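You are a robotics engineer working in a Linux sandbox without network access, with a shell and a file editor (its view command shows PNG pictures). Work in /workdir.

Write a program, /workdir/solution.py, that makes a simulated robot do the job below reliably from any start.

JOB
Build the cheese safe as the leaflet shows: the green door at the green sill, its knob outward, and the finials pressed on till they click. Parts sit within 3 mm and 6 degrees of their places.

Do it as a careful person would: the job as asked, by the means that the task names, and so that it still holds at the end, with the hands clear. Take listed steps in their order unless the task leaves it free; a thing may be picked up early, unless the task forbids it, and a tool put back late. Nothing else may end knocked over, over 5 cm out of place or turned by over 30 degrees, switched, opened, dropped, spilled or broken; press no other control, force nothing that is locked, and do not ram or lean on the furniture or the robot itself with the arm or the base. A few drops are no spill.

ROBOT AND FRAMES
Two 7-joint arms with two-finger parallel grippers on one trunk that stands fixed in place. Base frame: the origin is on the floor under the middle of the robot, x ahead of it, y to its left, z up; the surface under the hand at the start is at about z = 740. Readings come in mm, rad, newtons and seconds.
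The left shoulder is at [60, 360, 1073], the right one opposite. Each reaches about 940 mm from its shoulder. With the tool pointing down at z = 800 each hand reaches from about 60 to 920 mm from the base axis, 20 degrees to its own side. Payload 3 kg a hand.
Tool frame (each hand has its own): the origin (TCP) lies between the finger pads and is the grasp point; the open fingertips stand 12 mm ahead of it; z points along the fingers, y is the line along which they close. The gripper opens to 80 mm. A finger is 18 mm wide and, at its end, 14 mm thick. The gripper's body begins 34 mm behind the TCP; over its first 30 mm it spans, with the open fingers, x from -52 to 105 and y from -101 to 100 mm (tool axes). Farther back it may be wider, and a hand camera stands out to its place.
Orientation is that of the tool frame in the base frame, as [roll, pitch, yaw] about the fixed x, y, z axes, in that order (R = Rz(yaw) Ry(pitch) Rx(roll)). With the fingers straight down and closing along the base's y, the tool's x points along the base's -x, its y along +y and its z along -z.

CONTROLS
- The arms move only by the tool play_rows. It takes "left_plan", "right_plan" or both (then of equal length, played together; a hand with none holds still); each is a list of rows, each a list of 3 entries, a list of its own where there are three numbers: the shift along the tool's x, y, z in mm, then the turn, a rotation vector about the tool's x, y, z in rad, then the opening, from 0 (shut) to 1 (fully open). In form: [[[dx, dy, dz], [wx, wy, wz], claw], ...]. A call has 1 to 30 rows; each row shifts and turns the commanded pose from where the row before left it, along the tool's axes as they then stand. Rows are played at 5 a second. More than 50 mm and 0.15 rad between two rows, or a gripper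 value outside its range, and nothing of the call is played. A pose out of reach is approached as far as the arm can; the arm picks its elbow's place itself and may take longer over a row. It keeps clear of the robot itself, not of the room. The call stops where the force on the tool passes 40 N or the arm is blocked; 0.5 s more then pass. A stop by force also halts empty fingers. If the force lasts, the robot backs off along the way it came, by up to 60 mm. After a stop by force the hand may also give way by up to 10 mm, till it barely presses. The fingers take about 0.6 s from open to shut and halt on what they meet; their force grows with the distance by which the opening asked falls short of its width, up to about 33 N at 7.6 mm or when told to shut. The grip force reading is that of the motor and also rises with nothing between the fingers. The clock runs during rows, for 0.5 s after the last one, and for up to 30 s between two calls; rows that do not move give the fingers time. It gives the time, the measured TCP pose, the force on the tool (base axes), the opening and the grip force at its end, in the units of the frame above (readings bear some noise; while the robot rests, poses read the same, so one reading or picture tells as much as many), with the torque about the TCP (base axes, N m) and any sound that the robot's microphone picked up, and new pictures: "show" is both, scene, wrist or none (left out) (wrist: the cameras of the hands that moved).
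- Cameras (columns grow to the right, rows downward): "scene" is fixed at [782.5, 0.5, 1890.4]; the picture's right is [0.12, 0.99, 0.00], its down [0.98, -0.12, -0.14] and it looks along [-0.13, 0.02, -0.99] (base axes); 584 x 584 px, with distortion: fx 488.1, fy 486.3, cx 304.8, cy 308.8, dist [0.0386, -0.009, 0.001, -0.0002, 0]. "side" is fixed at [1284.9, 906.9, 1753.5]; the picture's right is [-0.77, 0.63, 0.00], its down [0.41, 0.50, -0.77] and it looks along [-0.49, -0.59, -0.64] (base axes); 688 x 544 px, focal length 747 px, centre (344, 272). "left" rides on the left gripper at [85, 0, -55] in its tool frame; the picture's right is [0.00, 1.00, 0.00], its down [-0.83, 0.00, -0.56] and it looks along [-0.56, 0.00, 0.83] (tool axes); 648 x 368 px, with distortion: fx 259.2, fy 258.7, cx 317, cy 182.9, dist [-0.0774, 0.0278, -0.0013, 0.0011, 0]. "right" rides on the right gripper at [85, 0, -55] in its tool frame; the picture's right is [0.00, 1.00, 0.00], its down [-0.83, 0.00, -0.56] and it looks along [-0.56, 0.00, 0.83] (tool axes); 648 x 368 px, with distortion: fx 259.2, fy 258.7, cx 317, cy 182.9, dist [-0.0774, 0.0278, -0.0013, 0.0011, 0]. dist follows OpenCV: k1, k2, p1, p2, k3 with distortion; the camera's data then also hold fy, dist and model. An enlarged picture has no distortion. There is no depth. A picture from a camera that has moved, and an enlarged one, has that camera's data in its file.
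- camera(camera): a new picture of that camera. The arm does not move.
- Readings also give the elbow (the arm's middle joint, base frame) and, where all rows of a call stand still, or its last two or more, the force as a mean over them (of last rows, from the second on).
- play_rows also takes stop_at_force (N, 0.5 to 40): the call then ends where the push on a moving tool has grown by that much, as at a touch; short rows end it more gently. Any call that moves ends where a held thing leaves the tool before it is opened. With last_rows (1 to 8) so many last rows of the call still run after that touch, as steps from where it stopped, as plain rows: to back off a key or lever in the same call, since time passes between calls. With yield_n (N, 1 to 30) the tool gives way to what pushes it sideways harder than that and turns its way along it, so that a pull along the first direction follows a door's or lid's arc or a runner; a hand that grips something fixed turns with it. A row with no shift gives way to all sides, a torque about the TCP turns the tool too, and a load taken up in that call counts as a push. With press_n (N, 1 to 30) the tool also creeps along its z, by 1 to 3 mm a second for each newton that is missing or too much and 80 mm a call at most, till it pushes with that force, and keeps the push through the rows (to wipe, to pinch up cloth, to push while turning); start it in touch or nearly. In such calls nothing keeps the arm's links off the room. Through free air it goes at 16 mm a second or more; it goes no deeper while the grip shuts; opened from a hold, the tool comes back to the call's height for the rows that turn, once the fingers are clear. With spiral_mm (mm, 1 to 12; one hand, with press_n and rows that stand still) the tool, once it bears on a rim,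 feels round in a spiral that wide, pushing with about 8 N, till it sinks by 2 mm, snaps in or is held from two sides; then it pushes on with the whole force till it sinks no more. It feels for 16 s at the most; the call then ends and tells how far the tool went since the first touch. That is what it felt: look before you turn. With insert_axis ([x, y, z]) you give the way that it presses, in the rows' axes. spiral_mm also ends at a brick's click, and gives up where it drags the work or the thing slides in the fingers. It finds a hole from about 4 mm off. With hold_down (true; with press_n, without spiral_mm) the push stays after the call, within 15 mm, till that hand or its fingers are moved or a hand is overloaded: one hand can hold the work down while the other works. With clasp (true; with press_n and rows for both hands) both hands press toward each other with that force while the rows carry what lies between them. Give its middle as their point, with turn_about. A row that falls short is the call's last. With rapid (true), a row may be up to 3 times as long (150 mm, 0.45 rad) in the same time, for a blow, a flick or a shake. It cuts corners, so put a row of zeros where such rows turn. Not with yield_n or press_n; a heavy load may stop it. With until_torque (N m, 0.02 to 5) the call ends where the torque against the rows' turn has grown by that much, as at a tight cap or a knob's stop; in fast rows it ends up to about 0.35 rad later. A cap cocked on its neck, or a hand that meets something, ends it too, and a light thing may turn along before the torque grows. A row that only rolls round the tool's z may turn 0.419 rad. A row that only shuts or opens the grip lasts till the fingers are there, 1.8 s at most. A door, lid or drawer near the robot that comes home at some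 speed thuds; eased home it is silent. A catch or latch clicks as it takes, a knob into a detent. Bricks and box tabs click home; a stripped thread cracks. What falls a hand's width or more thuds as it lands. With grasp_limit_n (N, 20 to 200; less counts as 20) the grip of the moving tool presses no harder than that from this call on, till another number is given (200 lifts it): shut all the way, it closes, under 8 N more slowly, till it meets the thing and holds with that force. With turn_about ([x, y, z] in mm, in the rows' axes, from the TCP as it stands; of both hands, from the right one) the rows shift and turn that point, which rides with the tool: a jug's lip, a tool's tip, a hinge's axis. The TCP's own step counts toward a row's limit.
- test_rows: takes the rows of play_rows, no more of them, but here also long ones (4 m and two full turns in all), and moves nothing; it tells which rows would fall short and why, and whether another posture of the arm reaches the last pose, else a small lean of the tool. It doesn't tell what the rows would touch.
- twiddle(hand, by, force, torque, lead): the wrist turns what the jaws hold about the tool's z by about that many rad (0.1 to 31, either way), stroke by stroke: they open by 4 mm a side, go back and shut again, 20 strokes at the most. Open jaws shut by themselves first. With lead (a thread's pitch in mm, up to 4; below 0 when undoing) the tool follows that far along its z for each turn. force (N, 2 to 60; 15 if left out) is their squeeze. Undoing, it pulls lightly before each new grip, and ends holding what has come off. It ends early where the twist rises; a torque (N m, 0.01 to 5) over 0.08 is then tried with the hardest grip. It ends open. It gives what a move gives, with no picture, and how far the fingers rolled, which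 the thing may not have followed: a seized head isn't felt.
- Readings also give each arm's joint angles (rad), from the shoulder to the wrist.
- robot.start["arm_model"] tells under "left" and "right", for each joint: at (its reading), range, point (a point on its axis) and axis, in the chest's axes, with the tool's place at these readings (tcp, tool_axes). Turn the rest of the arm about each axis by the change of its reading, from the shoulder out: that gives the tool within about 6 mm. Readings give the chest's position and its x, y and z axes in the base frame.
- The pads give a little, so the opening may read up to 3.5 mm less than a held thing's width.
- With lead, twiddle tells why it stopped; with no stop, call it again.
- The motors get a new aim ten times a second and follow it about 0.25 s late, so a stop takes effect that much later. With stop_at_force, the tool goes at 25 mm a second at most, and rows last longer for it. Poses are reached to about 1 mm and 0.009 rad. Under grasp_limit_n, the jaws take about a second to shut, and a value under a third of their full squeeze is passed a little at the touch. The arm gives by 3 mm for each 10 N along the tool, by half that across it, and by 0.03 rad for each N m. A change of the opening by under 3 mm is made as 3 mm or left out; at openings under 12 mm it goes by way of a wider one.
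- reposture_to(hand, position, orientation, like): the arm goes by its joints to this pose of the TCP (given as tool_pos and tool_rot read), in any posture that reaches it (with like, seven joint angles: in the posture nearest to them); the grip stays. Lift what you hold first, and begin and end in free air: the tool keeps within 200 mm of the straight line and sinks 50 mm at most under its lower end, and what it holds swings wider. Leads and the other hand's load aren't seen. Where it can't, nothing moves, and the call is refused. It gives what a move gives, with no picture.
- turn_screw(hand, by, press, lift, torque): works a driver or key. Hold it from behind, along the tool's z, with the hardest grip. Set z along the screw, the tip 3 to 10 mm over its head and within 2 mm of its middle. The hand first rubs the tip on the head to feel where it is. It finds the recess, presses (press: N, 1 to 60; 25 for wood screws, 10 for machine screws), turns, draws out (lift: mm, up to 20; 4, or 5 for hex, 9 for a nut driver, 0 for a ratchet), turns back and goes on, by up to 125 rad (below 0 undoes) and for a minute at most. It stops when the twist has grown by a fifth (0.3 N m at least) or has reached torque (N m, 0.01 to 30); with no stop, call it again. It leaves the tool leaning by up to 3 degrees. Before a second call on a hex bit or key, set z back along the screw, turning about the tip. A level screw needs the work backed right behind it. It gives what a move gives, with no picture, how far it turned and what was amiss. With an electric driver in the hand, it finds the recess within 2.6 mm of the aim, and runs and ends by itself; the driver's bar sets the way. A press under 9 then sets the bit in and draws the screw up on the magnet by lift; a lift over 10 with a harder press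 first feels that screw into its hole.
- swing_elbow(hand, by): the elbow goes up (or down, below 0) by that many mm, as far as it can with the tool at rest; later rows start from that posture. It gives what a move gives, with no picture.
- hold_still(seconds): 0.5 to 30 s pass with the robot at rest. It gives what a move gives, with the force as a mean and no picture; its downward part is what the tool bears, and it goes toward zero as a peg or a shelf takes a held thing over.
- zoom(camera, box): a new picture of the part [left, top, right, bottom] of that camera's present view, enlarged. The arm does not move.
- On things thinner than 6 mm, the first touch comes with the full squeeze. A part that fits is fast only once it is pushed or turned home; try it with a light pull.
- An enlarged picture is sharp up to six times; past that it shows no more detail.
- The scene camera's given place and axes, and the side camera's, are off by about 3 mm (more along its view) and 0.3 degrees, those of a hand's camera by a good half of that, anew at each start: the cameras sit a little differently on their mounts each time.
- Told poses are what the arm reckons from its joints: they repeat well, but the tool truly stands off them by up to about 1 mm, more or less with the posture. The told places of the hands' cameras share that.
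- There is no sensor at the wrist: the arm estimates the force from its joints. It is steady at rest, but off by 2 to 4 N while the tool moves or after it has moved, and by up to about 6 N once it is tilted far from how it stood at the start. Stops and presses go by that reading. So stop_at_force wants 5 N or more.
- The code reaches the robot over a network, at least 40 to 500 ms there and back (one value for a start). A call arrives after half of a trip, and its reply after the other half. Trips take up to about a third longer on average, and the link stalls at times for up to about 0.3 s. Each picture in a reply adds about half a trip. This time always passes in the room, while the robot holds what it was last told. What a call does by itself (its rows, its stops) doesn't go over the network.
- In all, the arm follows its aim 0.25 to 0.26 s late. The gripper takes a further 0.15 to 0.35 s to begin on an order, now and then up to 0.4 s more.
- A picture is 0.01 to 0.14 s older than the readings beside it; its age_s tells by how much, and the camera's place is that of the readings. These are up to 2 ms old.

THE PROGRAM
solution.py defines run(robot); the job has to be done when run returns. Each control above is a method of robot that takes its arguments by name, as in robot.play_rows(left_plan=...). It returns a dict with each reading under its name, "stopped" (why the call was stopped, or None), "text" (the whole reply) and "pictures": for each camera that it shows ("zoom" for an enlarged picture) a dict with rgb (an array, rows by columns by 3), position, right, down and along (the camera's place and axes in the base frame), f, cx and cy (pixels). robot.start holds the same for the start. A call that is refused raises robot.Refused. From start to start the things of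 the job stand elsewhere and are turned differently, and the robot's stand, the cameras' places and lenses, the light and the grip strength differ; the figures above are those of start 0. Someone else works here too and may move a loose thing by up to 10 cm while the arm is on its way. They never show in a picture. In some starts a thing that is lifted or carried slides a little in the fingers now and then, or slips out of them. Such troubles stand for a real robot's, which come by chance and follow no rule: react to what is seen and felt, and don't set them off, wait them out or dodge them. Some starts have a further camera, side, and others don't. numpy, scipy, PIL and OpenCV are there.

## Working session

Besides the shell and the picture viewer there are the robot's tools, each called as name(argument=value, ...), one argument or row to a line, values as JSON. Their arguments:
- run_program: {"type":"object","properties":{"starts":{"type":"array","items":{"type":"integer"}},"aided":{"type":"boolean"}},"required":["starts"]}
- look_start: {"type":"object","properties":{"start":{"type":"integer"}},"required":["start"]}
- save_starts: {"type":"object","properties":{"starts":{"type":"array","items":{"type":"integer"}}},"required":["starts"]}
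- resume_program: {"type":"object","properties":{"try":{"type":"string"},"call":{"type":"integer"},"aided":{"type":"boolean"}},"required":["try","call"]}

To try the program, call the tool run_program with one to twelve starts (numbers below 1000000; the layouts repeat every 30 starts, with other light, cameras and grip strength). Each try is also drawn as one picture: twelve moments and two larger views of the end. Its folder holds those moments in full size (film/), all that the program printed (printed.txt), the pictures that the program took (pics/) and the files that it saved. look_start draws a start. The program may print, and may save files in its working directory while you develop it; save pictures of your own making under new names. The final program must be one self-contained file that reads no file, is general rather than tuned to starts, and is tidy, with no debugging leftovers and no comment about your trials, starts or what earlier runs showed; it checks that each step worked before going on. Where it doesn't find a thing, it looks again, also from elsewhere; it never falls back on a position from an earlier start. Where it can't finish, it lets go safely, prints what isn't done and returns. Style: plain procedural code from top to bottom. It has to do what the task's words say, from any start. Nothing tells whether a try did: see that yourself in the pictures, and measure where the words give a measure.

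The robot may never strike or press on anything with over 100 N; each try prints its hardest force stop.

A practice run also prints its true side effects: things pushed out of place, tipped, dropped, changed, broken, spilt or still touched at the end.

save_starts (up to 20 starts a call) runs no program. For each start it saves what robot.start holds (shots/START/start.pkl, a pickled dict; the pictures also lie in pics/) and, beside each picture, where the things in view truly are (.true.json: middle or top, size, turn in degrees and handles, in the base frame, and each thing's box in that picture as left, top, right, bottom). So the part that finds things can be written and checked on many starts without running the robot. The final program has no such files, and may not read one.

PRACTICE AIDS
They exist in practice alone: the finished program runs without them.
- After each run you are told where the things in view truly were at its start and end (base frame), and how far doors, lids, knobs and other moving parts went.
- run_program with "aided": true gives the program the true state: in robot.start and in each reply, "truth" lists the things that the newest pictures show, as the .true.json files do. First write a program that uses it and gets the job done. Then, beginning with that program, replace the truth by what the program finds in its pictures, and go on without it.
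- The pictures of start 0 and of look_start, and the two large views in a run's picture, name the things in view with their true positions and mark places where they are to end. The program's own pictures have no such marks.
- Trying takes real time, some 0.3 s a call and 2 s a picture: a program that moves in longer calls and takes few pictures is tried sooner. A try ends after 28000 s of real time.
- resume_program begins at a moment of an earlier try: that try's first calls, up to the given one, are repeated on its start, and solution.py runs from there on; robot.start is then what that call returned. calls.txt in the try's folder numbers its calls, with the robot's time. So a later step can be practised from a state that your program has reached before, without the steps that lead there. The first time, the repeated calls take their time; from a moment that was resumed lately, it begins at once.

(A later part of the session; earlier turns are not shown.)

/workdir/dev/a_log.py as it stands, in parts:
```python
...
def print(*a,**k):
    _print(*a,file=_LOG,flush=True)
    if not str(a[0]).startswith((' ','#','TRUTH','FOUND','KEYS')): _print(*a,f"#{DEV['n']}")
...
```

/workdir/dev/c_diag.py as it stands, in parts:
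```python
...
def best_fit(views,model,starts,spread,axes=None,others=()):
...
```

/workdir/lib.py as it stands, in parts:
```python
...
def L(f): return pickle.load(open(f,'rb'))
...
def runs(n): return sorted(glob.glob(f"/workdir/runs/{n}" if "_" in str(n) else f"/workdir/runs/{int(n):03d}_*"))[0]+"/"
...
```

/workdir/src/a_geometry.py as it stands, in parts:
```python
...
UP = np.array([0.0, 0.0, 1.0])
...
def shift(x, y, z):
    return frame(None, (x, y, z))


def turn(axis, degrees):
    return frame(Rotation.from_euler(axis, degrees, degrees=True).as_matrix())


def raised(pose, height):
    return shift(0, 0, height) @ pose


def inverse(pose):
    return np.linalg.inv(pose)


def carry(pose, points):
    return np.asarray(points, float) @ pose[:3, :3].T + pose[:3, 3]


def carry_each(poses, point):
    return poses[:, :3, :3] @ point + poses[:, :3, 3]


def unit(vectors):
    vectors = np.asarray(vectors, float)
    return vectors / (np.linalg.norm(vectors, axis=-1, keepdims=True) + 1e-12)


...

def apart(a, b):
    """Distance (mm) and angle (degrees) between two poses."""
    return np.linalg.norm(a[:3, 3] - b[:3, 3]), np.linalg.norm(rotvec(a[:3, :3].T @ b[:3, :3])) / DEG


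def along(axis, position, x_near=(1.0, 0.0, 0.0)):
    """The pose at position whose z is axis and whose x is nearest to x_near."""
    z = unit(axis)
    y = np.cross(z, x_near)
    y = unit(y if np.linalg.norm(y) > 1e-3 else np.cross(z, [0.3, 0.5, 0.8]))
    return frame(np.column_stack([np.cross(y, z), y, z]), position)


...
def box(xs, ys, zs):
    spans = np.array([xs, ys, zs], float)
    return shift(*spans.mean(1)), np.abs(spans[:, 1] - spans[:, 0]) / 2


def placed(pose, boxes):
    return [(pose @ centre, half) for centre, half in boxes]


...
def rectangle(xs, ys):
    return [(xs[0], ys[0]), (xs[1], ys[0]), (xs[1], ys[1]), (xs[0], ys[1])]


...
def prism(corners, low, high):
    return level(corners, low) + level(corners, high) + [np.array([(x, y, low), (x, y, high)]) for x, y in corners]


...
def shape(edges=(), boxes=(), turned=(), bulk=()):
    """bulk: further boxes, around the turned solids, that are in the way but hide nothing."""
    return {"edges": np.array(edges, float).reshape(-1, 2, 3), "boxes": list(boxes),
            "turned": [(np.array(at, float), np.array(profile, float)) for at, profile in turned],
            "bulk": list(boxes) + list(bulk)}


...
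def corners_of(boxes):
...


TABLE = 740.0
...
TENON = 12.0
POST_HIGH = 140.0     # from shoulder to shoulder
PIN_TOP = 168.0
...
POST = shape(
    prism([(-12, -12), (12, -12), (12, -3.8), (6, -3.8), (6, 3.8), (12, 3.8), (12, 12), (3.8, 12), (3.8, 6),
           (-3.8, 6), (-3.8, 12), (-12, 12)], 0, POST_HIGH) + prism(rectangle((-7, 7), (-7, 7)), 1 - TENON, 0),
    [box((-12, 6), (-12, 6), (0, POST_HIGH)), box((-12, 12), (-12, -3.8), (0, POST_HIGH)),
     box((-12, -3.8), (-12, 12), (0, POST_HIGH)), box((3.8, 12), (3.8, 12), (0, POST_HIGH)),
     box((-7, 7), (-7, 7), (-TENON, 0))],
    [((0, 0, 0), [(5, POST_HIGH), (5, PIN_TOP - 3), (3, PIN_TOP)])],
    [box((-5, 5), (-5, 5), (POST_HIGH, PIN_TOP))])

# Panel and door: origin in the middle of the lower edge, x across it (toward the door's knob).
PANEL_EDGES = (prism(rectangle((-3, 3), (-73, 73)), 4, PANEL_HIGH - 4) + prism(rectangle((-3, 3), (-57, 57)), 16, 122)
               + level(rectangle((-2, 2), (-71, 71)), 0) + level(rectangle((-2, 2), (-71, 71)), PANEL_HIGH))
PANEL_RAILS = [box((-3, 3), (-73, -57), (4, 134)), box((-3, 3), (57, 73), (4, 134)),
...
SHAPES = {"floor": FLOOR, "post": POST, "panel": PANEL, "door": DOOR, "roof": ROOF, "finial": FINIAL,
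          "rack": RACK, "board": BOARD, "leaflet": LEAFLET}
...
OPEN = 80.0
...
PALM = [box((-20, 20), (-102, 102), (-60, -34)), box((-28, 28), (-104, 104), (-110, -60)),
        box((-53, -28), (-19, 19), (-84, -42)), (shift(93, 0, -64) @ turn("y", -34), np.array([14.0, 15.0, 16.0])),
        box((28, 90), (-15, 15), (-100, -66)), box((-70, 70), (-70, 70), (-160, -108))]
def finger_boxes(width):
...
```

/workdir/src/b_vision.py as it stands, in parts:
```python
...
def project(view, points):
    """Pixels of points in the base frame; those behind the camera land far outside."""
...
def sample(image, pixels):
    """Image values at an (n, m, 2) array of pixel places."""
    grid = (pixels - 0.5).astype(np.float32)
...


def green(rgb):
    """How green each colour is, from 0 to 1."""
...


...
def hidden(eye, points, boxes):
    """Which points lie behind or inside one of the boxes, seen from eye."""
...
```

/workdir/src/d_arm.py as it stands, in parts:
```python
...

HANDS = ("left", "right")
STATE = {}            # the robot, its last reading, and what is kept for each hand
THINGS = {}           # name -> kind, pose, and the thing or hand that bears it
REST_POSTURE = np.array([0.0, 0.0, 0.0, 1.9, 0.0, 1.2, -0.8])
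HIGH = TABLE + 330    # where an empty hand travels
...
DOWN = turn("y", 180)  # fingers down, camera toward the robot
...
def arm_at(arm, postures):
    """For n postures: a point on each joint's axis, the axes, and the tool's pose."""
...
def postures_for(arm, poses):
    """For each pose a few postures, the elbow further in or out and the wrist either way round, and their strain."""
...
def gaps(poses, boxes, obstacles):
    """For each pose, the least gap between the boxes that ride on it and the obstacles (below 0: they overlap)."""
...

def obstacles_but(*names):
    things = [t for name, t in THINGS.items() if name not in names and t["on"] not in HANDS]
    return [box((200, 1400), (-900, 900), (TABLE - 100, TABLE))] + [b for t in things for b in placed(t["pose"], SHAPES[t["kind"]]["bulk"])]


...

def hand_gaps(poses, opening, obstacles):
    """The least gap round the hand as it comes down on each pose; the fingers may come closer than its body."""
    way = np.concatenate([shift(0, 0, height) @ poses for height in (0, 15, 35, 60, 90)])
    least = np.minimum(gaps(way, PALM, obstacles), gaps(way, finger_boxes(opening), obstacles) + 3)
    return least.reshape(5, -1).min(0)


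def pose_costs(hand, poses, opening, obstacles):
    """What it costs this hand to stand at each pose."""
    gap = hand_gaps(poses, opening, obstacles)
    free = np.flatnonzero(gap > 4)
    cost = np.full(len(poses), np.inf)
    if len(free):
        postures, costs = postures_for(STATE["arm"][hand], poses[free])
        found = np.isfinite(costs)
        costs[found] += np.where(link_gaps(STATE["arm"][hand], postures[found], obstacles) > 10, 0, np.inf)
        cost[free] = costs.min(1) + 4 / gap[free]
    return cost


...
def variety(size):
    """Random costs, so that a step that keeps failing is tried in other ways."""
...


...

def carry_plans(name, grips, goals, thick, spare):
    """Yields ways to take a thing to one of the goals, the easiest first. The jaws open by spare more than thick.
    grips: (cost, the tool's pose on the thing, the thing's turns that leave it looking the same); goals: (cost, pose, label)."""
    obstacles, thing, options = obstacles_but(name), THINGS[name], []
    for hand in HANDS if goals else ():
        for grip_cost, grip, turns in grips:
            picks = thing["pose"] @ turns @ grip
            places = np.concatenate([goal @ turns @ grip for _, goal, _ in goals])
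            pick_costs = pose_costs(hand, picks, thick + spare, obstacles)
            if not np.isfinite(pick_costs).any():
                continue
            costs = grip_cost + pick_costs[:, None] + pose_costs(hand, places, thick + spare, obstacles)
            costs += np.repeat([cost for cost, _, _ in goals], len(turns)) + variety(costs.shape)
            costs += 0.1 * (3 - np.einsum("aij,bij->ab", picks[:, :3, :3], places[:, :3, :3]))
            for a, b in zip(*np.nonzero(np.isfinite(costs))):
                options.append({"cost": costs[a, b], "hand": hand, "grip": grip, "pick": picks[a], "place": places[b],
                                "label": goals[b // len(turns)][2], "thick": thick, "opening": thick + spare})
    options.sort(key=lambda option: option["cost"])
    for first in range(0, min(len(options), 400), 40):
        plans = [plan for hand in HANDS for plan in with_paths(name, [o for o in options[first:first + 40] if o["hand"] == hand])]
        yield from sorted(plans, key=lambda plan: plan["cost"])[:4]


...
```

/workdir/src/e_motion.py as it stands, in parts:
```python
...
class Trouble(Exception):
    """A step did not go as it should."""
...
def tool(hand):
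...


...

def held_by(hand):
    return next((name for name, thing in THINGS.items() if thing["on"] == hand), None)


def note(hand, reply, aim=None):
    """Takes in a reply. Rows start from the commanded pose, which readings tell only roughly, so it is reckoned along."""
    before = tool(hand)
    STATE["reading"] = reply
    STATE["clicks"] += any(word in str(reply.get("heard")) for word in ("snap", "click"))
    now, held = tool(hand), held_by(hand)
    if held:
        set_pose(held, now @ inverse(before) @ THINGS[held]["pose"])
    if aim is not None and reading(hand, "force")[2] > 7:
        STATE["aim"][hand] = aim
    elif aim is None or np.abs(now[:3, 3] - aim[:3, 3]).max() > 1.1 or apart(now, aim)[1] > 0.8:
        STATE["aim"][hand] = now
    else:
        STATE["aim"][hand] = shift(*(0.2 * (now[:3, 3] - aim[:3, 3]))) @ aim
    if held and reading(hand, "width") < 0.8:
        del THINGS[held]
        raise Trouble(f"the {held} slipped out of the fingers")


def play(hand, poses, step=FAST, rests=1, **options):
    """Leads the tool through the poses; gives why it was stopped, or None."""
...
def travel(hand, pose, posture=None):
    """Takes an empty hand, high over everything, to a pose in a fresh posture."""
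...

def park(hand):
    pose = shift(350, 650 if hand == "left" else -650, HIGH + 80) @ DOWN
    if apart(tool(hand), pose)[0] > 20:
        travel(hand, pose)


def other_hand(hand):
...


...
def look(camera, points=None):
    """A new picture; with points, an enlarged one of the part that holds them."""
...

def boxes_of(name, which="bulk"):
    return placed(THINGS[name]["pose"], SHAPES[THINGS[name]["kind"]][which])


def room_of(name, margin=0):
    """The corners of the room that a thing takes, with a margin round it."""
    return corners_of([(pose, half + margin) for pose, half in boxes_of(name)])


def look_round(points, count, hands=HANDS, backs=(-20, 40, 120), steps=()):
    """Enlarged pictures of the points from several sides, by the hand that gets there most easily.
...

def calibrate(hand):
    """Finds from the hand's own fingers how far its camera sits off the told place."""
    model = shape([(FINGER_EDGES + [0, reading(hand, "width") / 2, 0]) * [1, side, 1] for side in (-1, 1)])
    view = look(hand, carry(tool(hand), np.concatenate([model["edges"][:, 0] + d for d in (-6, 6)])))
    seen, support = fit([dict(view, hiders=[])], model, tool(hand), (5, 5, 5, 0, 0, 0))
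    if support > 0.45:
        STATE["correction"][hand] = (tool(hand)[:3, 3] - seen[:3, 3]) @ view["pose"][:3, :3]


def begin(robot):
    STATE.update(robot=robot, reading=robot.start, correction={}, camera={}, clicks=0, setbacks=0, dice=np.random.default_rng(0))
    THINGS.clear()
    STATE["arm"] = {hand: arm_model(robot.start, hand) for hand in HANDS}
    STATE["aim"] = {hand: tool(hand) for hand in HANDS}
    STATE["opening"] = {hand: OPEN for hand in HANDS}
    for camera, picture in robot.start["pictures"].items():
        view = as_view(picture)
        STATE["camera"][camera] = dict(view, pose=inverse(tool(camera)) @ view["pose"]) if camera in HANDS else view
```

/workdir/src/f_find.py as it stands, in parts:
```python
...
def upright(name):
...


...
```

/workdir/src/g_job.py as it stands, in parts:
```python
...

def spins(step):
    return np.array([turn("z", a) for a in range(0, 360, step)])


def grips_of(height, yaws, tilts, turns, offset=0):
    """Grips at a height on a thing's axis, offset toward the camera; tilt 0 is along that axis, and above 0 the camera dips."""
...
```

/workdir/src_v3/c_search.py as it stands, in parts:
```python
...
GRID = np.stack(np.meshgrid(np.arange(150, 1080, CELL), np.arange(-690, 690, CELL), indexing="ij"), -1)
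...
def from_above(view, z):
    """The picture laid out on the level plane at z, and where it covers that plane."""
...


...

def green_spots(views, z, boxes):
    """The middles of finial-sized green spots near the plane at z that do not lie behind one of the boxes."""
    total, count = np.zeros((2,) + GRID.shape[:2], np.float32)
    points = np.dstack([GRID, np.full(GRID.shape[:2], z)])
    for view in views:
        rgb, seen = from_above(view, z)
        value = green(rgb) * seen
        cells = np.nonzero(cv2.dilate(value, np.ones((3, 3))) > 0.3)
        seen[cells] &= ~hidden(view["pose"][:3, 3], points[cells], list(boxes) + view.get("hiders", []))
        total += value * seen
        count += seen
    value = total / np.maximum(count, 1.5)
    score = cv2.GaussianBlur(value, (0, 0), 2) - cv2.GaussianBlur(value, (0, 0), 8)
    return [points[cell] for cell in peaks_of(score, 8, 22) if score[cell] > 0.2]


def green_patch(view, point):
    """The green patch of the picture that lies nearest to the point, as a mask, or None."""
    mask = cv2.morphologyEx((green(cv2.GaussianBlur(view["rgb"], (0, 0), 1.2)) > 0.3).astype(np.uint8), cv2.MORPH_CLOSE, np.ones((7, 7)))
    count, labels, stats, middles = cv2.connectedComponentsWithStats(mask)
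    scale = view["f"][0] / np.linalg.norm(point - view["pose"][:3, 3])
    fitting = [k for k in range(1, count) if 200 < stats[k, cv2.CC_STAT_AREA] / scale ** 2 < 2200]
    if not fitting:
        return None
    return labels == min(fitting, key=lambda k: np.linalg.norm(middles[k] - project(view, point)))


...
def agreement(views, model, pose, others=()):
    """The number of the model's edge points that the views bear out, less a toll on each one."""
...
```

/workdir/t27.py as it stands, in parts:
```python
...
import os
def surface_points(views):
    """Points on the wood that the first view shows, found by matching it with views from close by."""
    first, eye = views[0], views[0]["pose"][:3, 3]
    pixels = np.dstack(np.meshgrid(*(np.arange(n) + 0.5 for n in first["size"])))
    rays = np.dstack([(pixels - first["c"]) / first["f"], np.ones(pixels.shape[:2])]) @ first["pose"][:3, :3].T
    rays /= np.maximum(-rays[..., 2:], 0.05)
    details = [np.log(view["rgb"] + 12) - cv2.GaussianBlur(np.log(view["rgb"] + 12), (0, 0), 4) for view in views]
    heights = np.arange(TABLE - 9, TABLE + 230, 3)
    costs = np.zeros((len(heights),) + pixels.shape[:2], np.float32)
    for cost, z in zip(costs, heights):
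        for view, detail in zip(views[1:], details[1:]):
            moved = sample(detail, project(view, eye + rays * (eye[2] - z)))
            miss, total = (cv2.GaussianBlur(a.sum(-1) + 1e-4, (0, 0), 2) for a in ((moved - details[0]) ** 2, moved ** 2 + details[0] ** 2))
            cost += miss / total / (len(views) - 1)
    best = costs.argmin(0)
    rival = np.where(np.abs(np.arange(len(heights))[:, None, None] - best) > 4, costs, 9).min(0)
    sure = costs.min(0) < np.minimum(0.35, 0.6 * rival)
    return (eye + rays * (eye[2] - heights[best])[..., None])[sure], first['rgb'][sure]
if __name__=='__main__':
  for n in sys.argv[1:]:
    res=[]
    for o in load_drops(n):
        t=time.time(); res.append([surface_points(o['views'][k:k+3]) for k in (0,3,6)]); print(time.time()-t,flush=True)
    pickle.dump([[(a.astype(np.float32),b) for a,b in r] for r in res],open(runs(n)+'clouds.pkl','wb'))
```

View /workdir/pics/a.png

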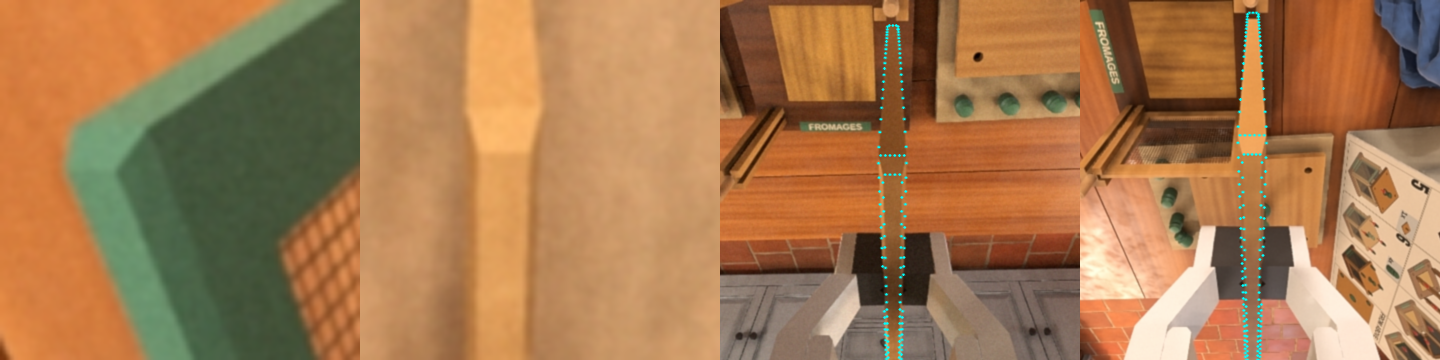

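```bash
cd /workdir && rm -rf src_v4 && cp -r src src_v4 && python - <<'E'
def sub(path,old,new):
    s=open(path).read(); assert s.count(old)==1,(path,old,s.count(old)); open(path,'w').write(s.replace(old,new))
A='src/a_geometry.py'
sub(A,'''    [box((-5, 5), (-5, 5), (POST_HIGH, PIN_TOP))])
''','''    [box((-5, 5), (-5, 5), (POST_HIGH, PIN_TOP))])
POST_ENDS = shape([e for e in prism(rectangle((-7, 7), (-7, 7)), 1 - TENON, -2) if e[0, 2] < -2], POST["boxes"],
                  [((0, 0, 0), [(5, POST_HIGH + 4), (5, PIN_TOP - 3), (3, PIN_TOP)])])
POST_MIDDLE = shift(0, 0, POST_HIGH / 2)
''')
C='src/c_search.py'
s=open(C).read()
a=s.index('def green_spots'); b=s.index('def green_patch')
s=s[:a]+'''def green_spot(views, z, boxes, near=None):
    """How clear the best finial-sized green spot in the plane at z is, and its middle; boxes may hide it."""
    points = np.dstack([GRID, np.full(GRID.shape[:2], z)])
    values, seen = zip(*((green(rgb) * seen, seen) for rgb, seen in (from_above(view, z) for view in views)))
    cells = np.nonzero(cv2.dilate(np.max(values, 0), np.ones((3, 3))) > 0.3)
    for view, sees in zip(views, seen):
        sees[cells] &= ~hidden(view["pose"][:3, 3], points[cells], list(boxes) + view.get("hiders", []))
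    value = np.sum(values, 0, where=seen) / np.maximum(np.sum(seen, 0), 1.8)
    score = cv2.GaussianBlur(value, (0, 0), 2) - cv2.GaussianBlur(value, (0, 0), 8)
    if near:
        score[np.linalg.norm(GRID - near[0][:2], axis=-1) > near[1]] = 0
    return score.max(), points[np.unravel_index(score.argmax(), score.shape)]


'''+s[b:]
s+='''

def surface_points(views):
    """Points on what the first view shows, found by matching it with views from close by."""
    first, eye = views[0], views[0]["pose"][:3, 3]
    pixels = np.dstack(np.meshgrid(*(np.arange(n) + 0.5 for n in first["size"])))
    rays = np.dstack([(pixels - first["c"]) / first["f"], np.ones(pixels.shape[:2])]) @ first["pose"][:3, :3].T
    rays /= np.maximum(-rays[..., 2:], 0.05)
    details = [np.log(view["rgb"] + 12) - cv2.GaussianBlur(np.log(view["rgb"] + 12), (0, 0), 4) for view in views]
    heights = np.arange(TABLE - 9, TABLE + 230, 3)
    costs = np.zeros((len(heights),) + pixels.shape[:2], np.float32)
    for cost, z in zip(costs, heights):
        for view, detail in zip(views[1:], details[1:]):
            moved = sample(detail, project(view, eye + rays * (eye[2] - z)))
            miss, total = (cv2.GaussianBlur(a.sum(-1) + 1e-4, (0, 0), 2) for a in ((moved - details[0]) ** 2, moved ** 2 + details[0] ** 2))
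            cost += miss / total / (len(views) - 1)
    best = costs.argmin(0)
    rival = np.where(np.abs(np.arange(len(heights))[:, None, None] - best) > 4, costs, 9).min(0)
    return (eye + rays * (eye[2] - heights[best])[..., None])[costs.min(0) < np.minimum(0.35, 0.6 * rival)]


def unexplained(points, boxes):
    """The points, thinned out, that lie neither on the table nor on one of the boxes."""
    points = np.unique(np.rint(points[points[:, 2] > TABLE + 10] / 4), axis=0) * 4
    for pose, half in boxes:
        points = points[(np.abs(carry(inverse(pose), points)) > half + [9, 9, 7]).any(1)]
    return points


def bars_in(points, count):
    """Poses at the middles of post-sized bars among the points, z along them; the best filled and freest first."""
    pairs = points[np.random.default_rng(0).integers(len(points), size=(20000, 2))] if len(points) else np.zeros((0, 2, 3))
    bars, best = [], []
    for a, b in pairs[np.abs(np.linalg.norm(pairs[:, 1] - pairs[:, 0], axis=1) - 95) < 45][:1500]:
        bar = along(b - a, (a + b) / 2, UP)
        for _ in range(2):
            local = carry(inverse(bar), points)
            off = np.where(np.abs(local[:, 2]) < 100, np.hypot(local[:, 0], local[:, 1]), np.inf)
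            core, shell = off < 18, (off > 24) & (off < 36)
            if core.sum() > 20:
                bar = along(np.linalg.eigh(np.cov(points[core].T))[1][:, 2], points[core].mean(0), UP)
        if core.sum() > 20:
            filled, crowded = (np.sqrt(np.bincount((local[part, 2] // 10 + 10).astype(int))).sum() for part in (core, shell))
            bars.append((filled - crowded, bar @ shift(0, 0, np.percentile(carry(inverse(bar), points[core])[:, 2], [2, 98]).mean())))
    for _, bar in sorted(bars, key=lambda found: -found[0]):
        if len(best) < count and all(apart(bar, other)[0] > 45 or abs(bar[:3, 2] @ other[:3, 2]) < 0.95 for other in best):
            best.append(bar)
    return best


def fit_post(views, middle, others):
    """The pose of a post whose middle is near the given pose, whichever way round it is, and how well it fits."""
    ways = [turn("x", flip) @ inverse(POST_MIDDLE) for flip in (0, 180)]
    starts = [middle @ turn("z", roll) @ way for way in ways for roll in (0, 30, 60)]
    middle = best_fit(views, POST, starts, (8, 8, 16, 5, 5, 17), middle, others)[0] @ POST_MIDDLE
    pose = max((middle @ shift(0, 0, z) @ way for way in ways for z in range(-24, 25, 2)), key=lambda p: agreement(views, POST_ENDS, p, others))
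    return best_fit(views, POST, [pose @ spin for spin in spins(90)], (3, 3, 3, 2, 2, 6), pose @ POST_MIDDLE, others)
'''
open(C,'w').write(s)
sub(A,'''def raised(pose''','''def spins(step):
    return np.array([turn("z", a) for a in range(0, 360, step)])


def raised(pose''')
sub(A,'''def apart(a, b):''','''def levelled(pose):
    """The pose stood upright."""
    return along(UP, pose[:3, 3], pose[:3, 0])


def apart(a, b):''')

D='src/d_arm.py'
sub(D,'''def hand_gaps(poses, opening, obstacles):
    """The least gap round the hand as it comes down on each pose; the fingers may come closer than its body."""
    way = np.concatenate([shift(0, 0, height) @ poses for height in (0, 15, 35, 60, 90)])
    least = np.minimum(gaps(way, PALM, obstacles), gaps(way, finger_boxes(opening), obstacles) + 3)
    return least.reshape(5, -1).min(0)
''','''def backed(poses, distance):
    """The tool's poses drawn back, as straight up as what lies between the open fingers allows."""
    poses, across = poses.copy(), poses[..., :3, 1]
    poses[..., :3, 3] += unit(UP - across * across[..., 2:]) * distance
    return poses


def way_gaps(poses, boxes, obstacles):
    """The least gap round the boxes as the tool comes down on each pose."""
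    return gaps(np.concatenate([backed(poses, distance) for distance in (0, 15, 35, 60, 90)]), boxes, obstacles).reshape(5, -1).min(0)
''')
sub(D,'''    gap = hand_gaps(poses, opening, obstacles)
    free = np.flatnonzero(gap > 4)''','''    gap = np.minimum(way_gaps(poses, PALM, obstacles), way_gaps(poses, finger_boxes(opening), obstacles) + 3)
    free = np.flatnonzero((gap > 4) & (np.abs(poses[:, 2, 1]) < 0.72))''')
sub(D,'''def carry_plans(name, grips, goals, thick, spare):
    """Yields ways to take a thing to one of the goals, the easiest first. The jaws open by spare more than thick.
    grips: (cost, the tool's pose on the thing, the thing's turns that leave it looking the same); goals: (cost, pose, label)."""
    obstacles, thing, options = obstacles_but(name), THINGS[name], []
    for hand in HANDS if goals else ():
        for grip_cost, grip, turns in grips:
            picks = thing["pose"] @ turns @ grip
            places = np.concatenate([goal @ turns @ grip for _, goal, _ in goals])
            pick_costs = pose_costs(hand, picks, thick + spare, obstacles)
''','''def carry_plans(name, grips, goals, spare):
    """Yields ways to take a thing to one of the goals, the easiest first. The jaws open by spare more than it is thick.
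    grips: (cost, the tool's pose on the thing, its turns that leave it looking the same, thickness); goals: (cost, pose, label)."""
    obstacles, thing, options = obstacles_but(name), THINGS[name], []
    for hand in HANDS if goals else ():
        for grip_cost, grip, turns, thick in grips:
            picks = thing["pose"] @ turns @ grip
            places = np.concatenate([goal @ turns @ grip for _, goal, _ in goals])
            pick_costs = np.where(way_gaps(picks, PALM, boxes_of(name)) > 0, pose_costs(hand, picks, thick + spare, obstacles), np.inf)
''')
sub(D,'''def obstacles_but(*names):''','''def boxes_of(name, which="bulk"):
    return placed(THINGS[name]["pose"], SHAPES[THINGS[name]["kind"]][which])


def room_of(name, margin=0):
    """The corners of the room that a thing takes, with a margin round it."""
    return corners_of([(pose, half + margin) for pose, half in boxes_of(name)])


def obstacles_but(*names):''')
sub(D,'''    things = [t for name, t in THINGS.items() if name not in names and t["on"] not in HANDS]
    return [box((200, 1400), (-900, 900), (TABLE - 100, TABLE))] + [b for t in things for b in placed(t["pose"], SHAPES[t["kind"]]["bulk"])]''',
'''    things = [name for name, thing in THINGS.items() if name not in names and thing["on"] not in HANDS]
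    return [box((200, 1400), (-900, 900), (TABLE - 100, TABLE))] + [b for name in things for b in boxes_of(name)]''')

E_='src/e_motion.py'
s=open(E_).read()
a=s.index('def boxes_of'); b=s.index('def calibrate')
s=s[:a]+'''def look_round(points, count, hands=HANDS, stereo=False):
    """Enlarged pictures of the points from several sides, by the hand that gets there most easily.
    With stereo, two more are taken a little aside of each."""
    middle, obstacles = points.mean(0), obstacles_but()
    poses = np.array([shift(middle[0], middle[1], max(HIGH, middle[2] + 170)) @ turn("z", yaw) @ shift(-back, 0, 0) @ DOWN
                      for yaw in range(0, 360, 30) for back in ((100, 160) if stereo else (-20, 40, 120))])
    eyes = carry_each(poses, STATE["camera"]["left"]["pose"][:3, 3])
    blockers = [b for b in obstacles if not hidden(middle, middle[None] + 1e-3, [(b[0], b[1] + 8)])[0]]
    unseen = np.array([hidden(eye, (points + middle) / 2, blockers).mean() for eye in eyes])
    costs = {hand: pose_costs(hand, poses, OPEN, obstacles) + 6 * unseen + variety(len(poses)) for hand in hands}
    hand = min(hands, key=lambda h: np.sort(np.minimum(costs[h], 9))[:12].sum())
    cost, views = costs[hand], []
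    park(other_hand(hand))
    STATE["opening"][hand] = OPEN
    for _ in range(count):
        best = np.argmin(cost + np.array([apart(tool(hand), pose)[1] for pose in poses]) / 400)
        if not np.isfinite(cost[best]):
            raise Trouble("no hand can look there")
        travel(hand, poses[best])
        views.append(look(hand, points))
        for step in (shift(-40, 0, 0), shift(0, 40 * SIDE[hand], 0)) if stereo else ():
            play(hand, [step @ poses[best]])
            views.append(look(hand, points))
        cost = cost + 20 * np.maximum(0.55 - np.linalg.norm(unit(eyes - middle) - unit(eyes[best] - middle), axis=1), 0)
    return views


'''+s[b:]
open(E_,'w').write(s)
sub(D,'''HANDS = ("left", "right")
''','''HANDS = ("left", "right")
SIDE = {"left": 1, "right": -1}
''')
sub(E_,'''def park(hand):
    pose = shift(350, 650 if hand == "left" else -650, HIGH + 80) @ DOWN
''','''def park(hand):
    """Takes a hand out of the other's way, with its camera toward the work."""
    pose = shift(370, 620 * SIDE[hand], HIGH + 90) @ turn("z", -70 * SIDE[hand]) @ DOWN @ turn("y", -30)
''')
sub(E_,'''        del THINGS[held]
        raise''','''        lose(held)
        raise''')
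sub(E_,'''def held_by(hand):''','''def lose(name):
    """Forgets where a thing is, but for where to begin looking."""
    STATE["lost at"][name] = room_of(name).mean(0)
    del THINGS[name]


def held_by(hand):''')
sub(E_,'''    STATE["opening"] = {hand: OPEN for hand in HANDS}
''','''    STATE["opening"] = {hand: OPEN for hand in HANDS}
    STATE["lost at"] = {}
''')
E
python - <<'E'
from lib import *
T,arm=L(runs('019_start18')+'things1.pkl'); STATE.update(arm=arm)
for hand in HANDS:
    pose = shift(370, 620 * SIDE[hand], HIGH + 90) @ turn("z", -70 * SIDE[hand]) @ DOWN @ turn("y", -30)
    print(pose.round(2)); q,c=postures_for(arm[hand],pose[None]); print(c.round(2), q[0,c.argmin()].round(2), arm_at(arm[hand],q[:,c.argmin()])[0].round()[0,[3,5]])
    cam=carry(pose,[85,0,-55]); print(cam.round(), (pose[:3,:3]@[-.56,0,.83]).round(2), unit(np.array([600,0,950])-cam).round(2))
E
```

```text
[[-3.00e-01  9.40e-01  1.70e-01  3.70e+02]
 [ 8.10e-01  3.40e-01 -4.70e-01  6.20e+02]
 [-5.00e-01  0.00e+00 -8.70e-01  1.16e+03]
 [ 0.00e+00  0.00e+00  0.00e+00  1.00e+00]]
[[0.07 0.07 0.2  0.21 0.02 0.02]] [-0.99 -0.33  0.06  2.2   0.45  1.58 -2.22] [[  51.  336. 1399.]
 [ 284.  650. 1366.]]
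[ 335.  715. 1165.] [ 0.31 -0.85 -0.44] [ 0.33 -0.9  -0.27]
[[-3.00e-01 -9.40e-01  1.70e-01  3.70e+02]
 [-8.10e-01  3.40e-01  4.70e-01 -6.20e+02]
 [-5.00e-01  0.00e+00 -8.70e-01  1.16e+03]
 [ 0.00e+00  0.00e+00  0.00e+00  1.00e+00]]
[[0.07 0.07 0.2  0.21 0.02 0.02]] [-0.99 -0.33  0.06  2.2   0.45  1.58 -2.22] [[  51. -336. 1399.]
 [ 284. -650. 1366.]]
[ 335. -715. 1165.] [ 0.31  0.85 -0.44] [ 0.33  0.9  -0.27]
```

```bash
cd /workdir; ls; ls src dev; wc -l src/*.py; cat build.sh; cat src/a_geometry.py
```

```text
__pycache__
base.py
build.sh
dev
dump.py
lib.py
pics
runs
sheet.py
shots
solution.py
src
src_v3
src_v4
start0
t1.py
t10.py
t11.py
t12.py
t13.py
t14.py
t15.py
t16.py
t17.py
t18.py
t19.py
t2.py
t20.py
t21.py
t22.py
t23.py
t24.py
t25.py
t26.py
t27.py
t28.py
t29.py
t3.py
t30.py
t4.py
t5.py
t6.py
t7.py
t8.py
t9.py
t_kin.py
v1.py
vf.py
viz.py
dev:
a_log.py
b_truth.py
c_diag.py
d_stop.py
x_press.py
y_drop.py
y_grip.py

src:
a_geometry.py
b_vision.py
c_search.py
d_arm.py
e_motion.py
f_find.py
g_job.py
  228 src/a_geometry.py
  216 src/b_vision.py
  201 src/c_search.py
  229 src/d_arm.py
  214 src/e_motion.py
  176 src/f_find.py
  416 src/g_job.py
 1680 total
#!/bin/bash
# build.sh [dev files...]
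cd /workdir; cat src/*.py > solution.py; for f in "$@"; do cat dev/$f*.py >> solution.py; done; python -m py_compile solution.py && wc -l solution.py
from itertools import islice

import cv2
import numpy as np
from scipy.optimize import linear_sum_assignment
from scipy.spatial.transform import Rotation
from scipy.stats import qmc

# ---------------------------------------------------------------- poses (4 x 4, mm)

DEG = np.pi / 180
UP = np.array([0.0, 0.0, 1.0])


def frame(rotation=None, position=(0, 0, 0)):
    pose = np.eye(4)
    if rotation is not None:
        pose[:3, :3] = rotation
    pose[:3, 3] = position
    return pose


def shift(x, y, z):
    return frame(None, (x, y, z))


def turn(axis, degrees):
    return frame(Rotation.from_euler(axis, degrees, degrees=True).as_matrix())


def spins(step):
    return np.array([turn("z", a) for a in range(0, 360, step)])


def raised(pose, height):
    return shift(0, 0, height) @ pose


def inverse(pose):
    return np.linalg.inv(pose)


def carry(pose, points):
    return np.asarray(points, float) @ pose[:3, :3].T + pose[:3, 3]


def carry_each(poses, point):
    return poses[:, :3, :3] @ point + poses[:, :3, 3]


def unit(vectors):
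    vectors = np.asarray(vectors, float)
    return vectors / (np.linalg.norm(vectors, axis=-1, keepdims=True) + 1e-12)


def rotvec(rotation):
    return Rotation.from_matrix(rotation).as_rotvec()


def heading(pose):
    return np.arctan2(pose[1, 0], pose[0, 0]) / DEG


def lean(pose):
    return np.arccos(np.clip(pose[2, 2], -1, 1)) / DEG


def levelled(pose):
    """The pose stood upright."""
    return along(UP, pose[:3, 3], pose[:3, 0])


def apart(a, b):
    """Distance (mm) and angle (degrees) between two poses."""
    return np.linalg.norm(a[:3, 3] - b[:3, 3]), np.linalg.norm(rotvec(a[:3, :3].T @ b[:3, :3])) / DEG


def along(axis, position, x_near=(1.0, 0.0, 0.0)):
    """The pose at position whose z is axis and whose x is nearest to x_near."""
    z = unit(axis)
    y = np.cross(z, x_near)
    y = unit(y if np.linalg.norm(y) > 1e-3 else np.cross(z, [0.3, 0.5, 0.8]))
    return frame(np.column_stack([np.cross(y, z), y, z]), position)


# ---------------------------------------------------------------- shapes
# A shape has straight edges, turned solids (axis point and a profile of radius, height), and
# boxes (pose, half sizes) that stand for it where it hides things or is in the way.

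def box(xs, ys, zs):
    spans = np.array([xs, ys, zs], float)
    return shift(*spans.mean(1)), np.abs(spans[:, 1] - spans[:, 0]) / 2


def placed(pose, boxes):
    return [(pose @ centre, half) for centre, half in boxes]


def outline(points):
    points = np.array(points, float)
    return list(np.stack([points, np.roll(points, -1, 0)], 1))


def rectangle(xs, ys):
    return [(xs[0], ys[0]), (xs[1], ys[0]), (xs[1], ys[1]), (xs[0], ys[1])]


def level(corners, z):
    return outline([(x, y, z) for x, y in corners])


def prism(corners, low, high):
    return level(corners, low) + level(corners, high) + [np.array([(x, y, low), (x, y, high)]) for x, y in corners]


def circle(x, y, z, radius):
    return level([(x + radius * np.cos(a), y + radius * np.sin(a)) for a in np.arange(20) * 18 * DEG], z)


def shape(edges=(), boxes=(), turned=(), bulk=()):
    """bulk: further boxes, around the turned solids, that are in the way but hide nothing."""
    return {"edges": np.array(edges, float).reshape(-1, 2, 3), "boxes": list(boxes),
            "turned": [(np.array(at, float), np.array(profile, float)) for at, profile in turned],
            "bulk": list(boxes) + list(bulk)}


def combined(parts):
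    """One shape made of several (shape, pose); turned solids must stand upright in it."""
    return {"edges": np.concatenate([carry(pose, model["edges"]) for model, pose in parts]),
            "boxes": [b for model, pose in parts for b in placed(pose, model["boxes"])],
            "turned": [(carry(pose, at), profile) for model, pose in parts for at, profile in model["turned"]],
            "bulk": [b for model, pose in parts for b in placed(pose, model["bulk"])]}


def corners_of(boxes):
    signs = np.array([(x, y, z) for x in (-1, 1) for y in (-1, 1) for z in (-1, 1)])
    return np.concatenate([carry(pose, signs * half) for pose, half in boxes])


TABLE = 740.0
PITCH = 80.0          # from the middle of the safe to a post, along each axis
FLOOR_THICK = 24.0
BOARD_THICK = 12.0
TENON = 12.0
POST_HIGH = 140.0     # from shoulder to shoulder
PIN_TOP = 168.0
PANEL_HIGH = 138.0
ROOF_THICK = 12.0
FINIAL_HIGH = 33.0
CORNERS = [(-PITCH, -PITCH), (PITCH, -PITCH), (PITCH, PITCH), (-PITCH, PITCH)]

# Floor: origin in the middle of its top, x toward the sill.
FLOOR = shape(
    prism(rectangle((-105, 105), (-105, 105)), -FLOOR_THICK, 0) + level(rectangle((-58, 58), (-58, 58)), 0)
    + level(rectangle((89, 105), (-50, 50)), 0.2)
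    + [e for x, y in CORNERS for e in level(rectangle((x - 7.25, x + 7.25), (y - 7.25, y + 7.25)), 0)],
    [box((-105, 105), (-105, 105), (-FLOOR_THICK, 0))])

# Post: origin in the middle of its lower shoulder, grooves toward +x and +y.
POST = shape(
    prism([(-12, -12), (12, -12), (12, -3.8), (6, -3.8), (6, 3.8), (12, 3.8), (12, 12), (3.8, 12), (3.8, 6),
           (-3.8, 6), (-3.8, 12), (-12, 12)], 0, POST_HIGH) + prism(rectangle((-7, 7), (-7, 7)), 1 - TENON, 0),
    [box((-12, 6), (-12, 6), (0, POST_HIGH)), box((-12, 12), (-12, -3.8), (0, POST_HIGH)),
     box((-12, -3.8), (-12, 12), (0, POST_HIGH)), box((3.8, 12), (3.8, 12), (0, POST_HIGH)),
     box((-7, 7), (-7, 7), (-TENON, 0))],
    [((0, 0, 0), [(5, POST_HIGH), (5, PIN_TOP - 3), (3, PIN_TOP)])],
    [box((-5, 5), (-5, 5), (POST_HIGH, PIN_TOP))])
POST_ENDS = shape([e for e in prism(rectangle((-7, 7), (-7, 7)), 1 - TENON, -2) if e[0, 2] < -2], POST["boxes"],
                  [((0, 0, 0), [(5, POST_HIGH + 4), (5, PIN_TOP - 3), (3, PIN_TOP)])])
POST_MIDDLE = shift(0, 0, POST_HIGH / 2)

# Panel and door: origin in the middle of the lower edge, x across it (toward the door's knob).
PANEL_EDGES = (prism(rectangle((-3, 3), (-73, 73)), 4, PANEL_HIGH - 4) + prism(rectangle((-3, 3), (-57, 57)), 16, 122)
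               + level(rectangle((-2, 2), (-71, 71)), 0) + level(rectangle((-2, 2), (-71, 71)), PANEL_HIGH))
PANEL_RAILS = [box((-3, 3), (-73, -57), (4, 134)), box((-3, 3), (57, 73), (4, 134)),
               box((-3, 3), (-73, 73), (4, 16)), box((-3, 3), (-73, 73), (122, 134)), box((-0.4, 0.4), (-60, 60), (14, 124))]
PANEL_SLAB = box((-3, 3), (-73, 73), (0, PANEL_HIGH))
PANEL = shape(PANEL_EDGES, PANEL_RAILS, (), [PANEL_SLAB])
KNOB_EDGES = [carry(shift(0, 0, 129) @ turn("y", 90), e) for e in circle(0, 0, 9.3, 5.7) + circle(0, 0, 14, 5.7)]
KNOB_EDGES += [np.array([(x0, side * y, 129), (x1, side * y, 129)]) for side in (-1, 1) for x0, x1, y in ((3, 9, 2.5), (10, 13.5, 6))]
DOOR = shape(PANEL_EDGES + KNOB_EDGES, PANEL_RAILS + [box((10, 13.5), (-4, 4), (125, 133))], (), [PANEL_SLAB, box((3, 15), (-6, 6), (123, 135))])
KNOB = shape(KNOB_EDGES, DOOR["boxes"])

# Roof: origin in the middle of its underside.
ROOF = shape(
    prism(rectangle((-105, 105), (-105, 105)), 0, ROOF_THICK) + [e for x, y in CORNERS for e in circle(x, y, ROOF_THICK, 6)],
    [box((-105, 105), (-105, 105), (0, ROOF_THICK))],
    [((0, 0, 0), [(20, 12), (20, 15), (13, 15.5), (13, 44), (17, 47), (14.5, 54), (12, 55)])],
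    [box((-17, 17), (-17, 17), (12, 55))])

# Finial: origin in the middle of its foot, z toward its head.
FINIAL_PROFILE = [(11, 0), (12, 1.5), (12, 18), (9.1, 21), (11, 26), (8.1, 31.2)]
FINIAL = shape(circle(0, 0, 0, 5.4), (), [((0, 0, 0), FINIAL_PROFILE)], [box((-11, 11), (-11, 11), (0, FINIAL_HIGH))])
FINIAL_RIMS = np.array([circle(0, 0, z, radius) for radius, z in FINIAL_PROFILE])[:, :, 0]
FINIAL_MIDDLE = np.array([0.0, 0.0, 15.0])

# Rack: origin on the table under its middle, x along the rows of slots, y toward the posts' row.
RACK_SLOTS = (-105, -35, 35, 105)
RACK = shape(
    prism(rectangle((-140, 140), (-135, 135)), 0, BOARD_THICK) + prism(rectangle((-125, 125), (80, 120)), BOARD_THICK, 26)
    + prism(rectangle((-125, 125), (-125, 45)), BOARD_THICK, 28),
    [box((-140, 140), (-135, 135), (0, BOARD_THICK)), box((-125, 125), (80, 120), (0, 26)),
     box((-125, 125), (-125, 45), (0, 28))])

# Roof board: origin on the table under its middle, x toward the finials' end.
BOARD = shape(prism(rectangle((-150, 150), (-125, 125)), 0, BOARD_THICK), [box((-150, 150), (-125, 125), (0, BOARD_THICK))],
              (), [box((-120, 60), (-90, 90), (0, BOARD_THICK + 10))])

# Leaflet: origin on the table under its middle, x toward its printed side; it leans back.
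LEAFLET = shape(outline([(96, -210, 1), (96, 210, 1), (-38, 210, 265), (-38, -210, 265)]), (), (),
                [box((-110, 110 - 40 * k), (-225, 225), (0, 70 * (k + 1))) for k in range(4)])

SHAPES = {"floor": FLOOR, "post": POST, "panel": PANEL, "door": DOOR, "roof": ROOF, "finial": FINIAL,
          "rack": RACK, "board": BOARD, "leaflet": LEAFLET}

# The hand, in the tool's frame.
OPEN = 80.0
FINGER_EDGES = np.array([
    [(8.6, 9.35, 9.8), (8.6, 9.35, -4.6)], [(9.0, 14.2, 8.3), (8.8, 14.3, -4.6)], [(8.5, 9.0, 10.35), (8.5, 2.0, 10.35)],
    [(8.8, 14.3, -5.2), (8.8, 9.6, -5.2)], [(8.3, 8.0, -5.35), (-7.7, 8.0, -5.35)], [(-8.1, 7.6, -5.35), (-8.1, 1.0, -5.35)]])
PALM = [box((-20, 20), (-102, 102), (-60, -34)), box((-28, 28), (-104, 104), (-110, -60)),
        box((-53, -28), (-19, 19), (-84, -42)), (shift(93, 0, -64) @ turn("y", -34), np.array([14.0, 15.0, 16.0])),
        box((28, 90), (-15, 15), (-100, -66)), box((-70, 70), (-70, 70), (-160, -108))]


def finger_boxes(width):
    return [box((-x, x), side * (width / 2 + np.array(ys)), zs) for side in (-1, 1)
            for x, ys, zs in ((9, (0, 14), (-6, 12)), (11, (8, 27), (-34, -5)))]
```

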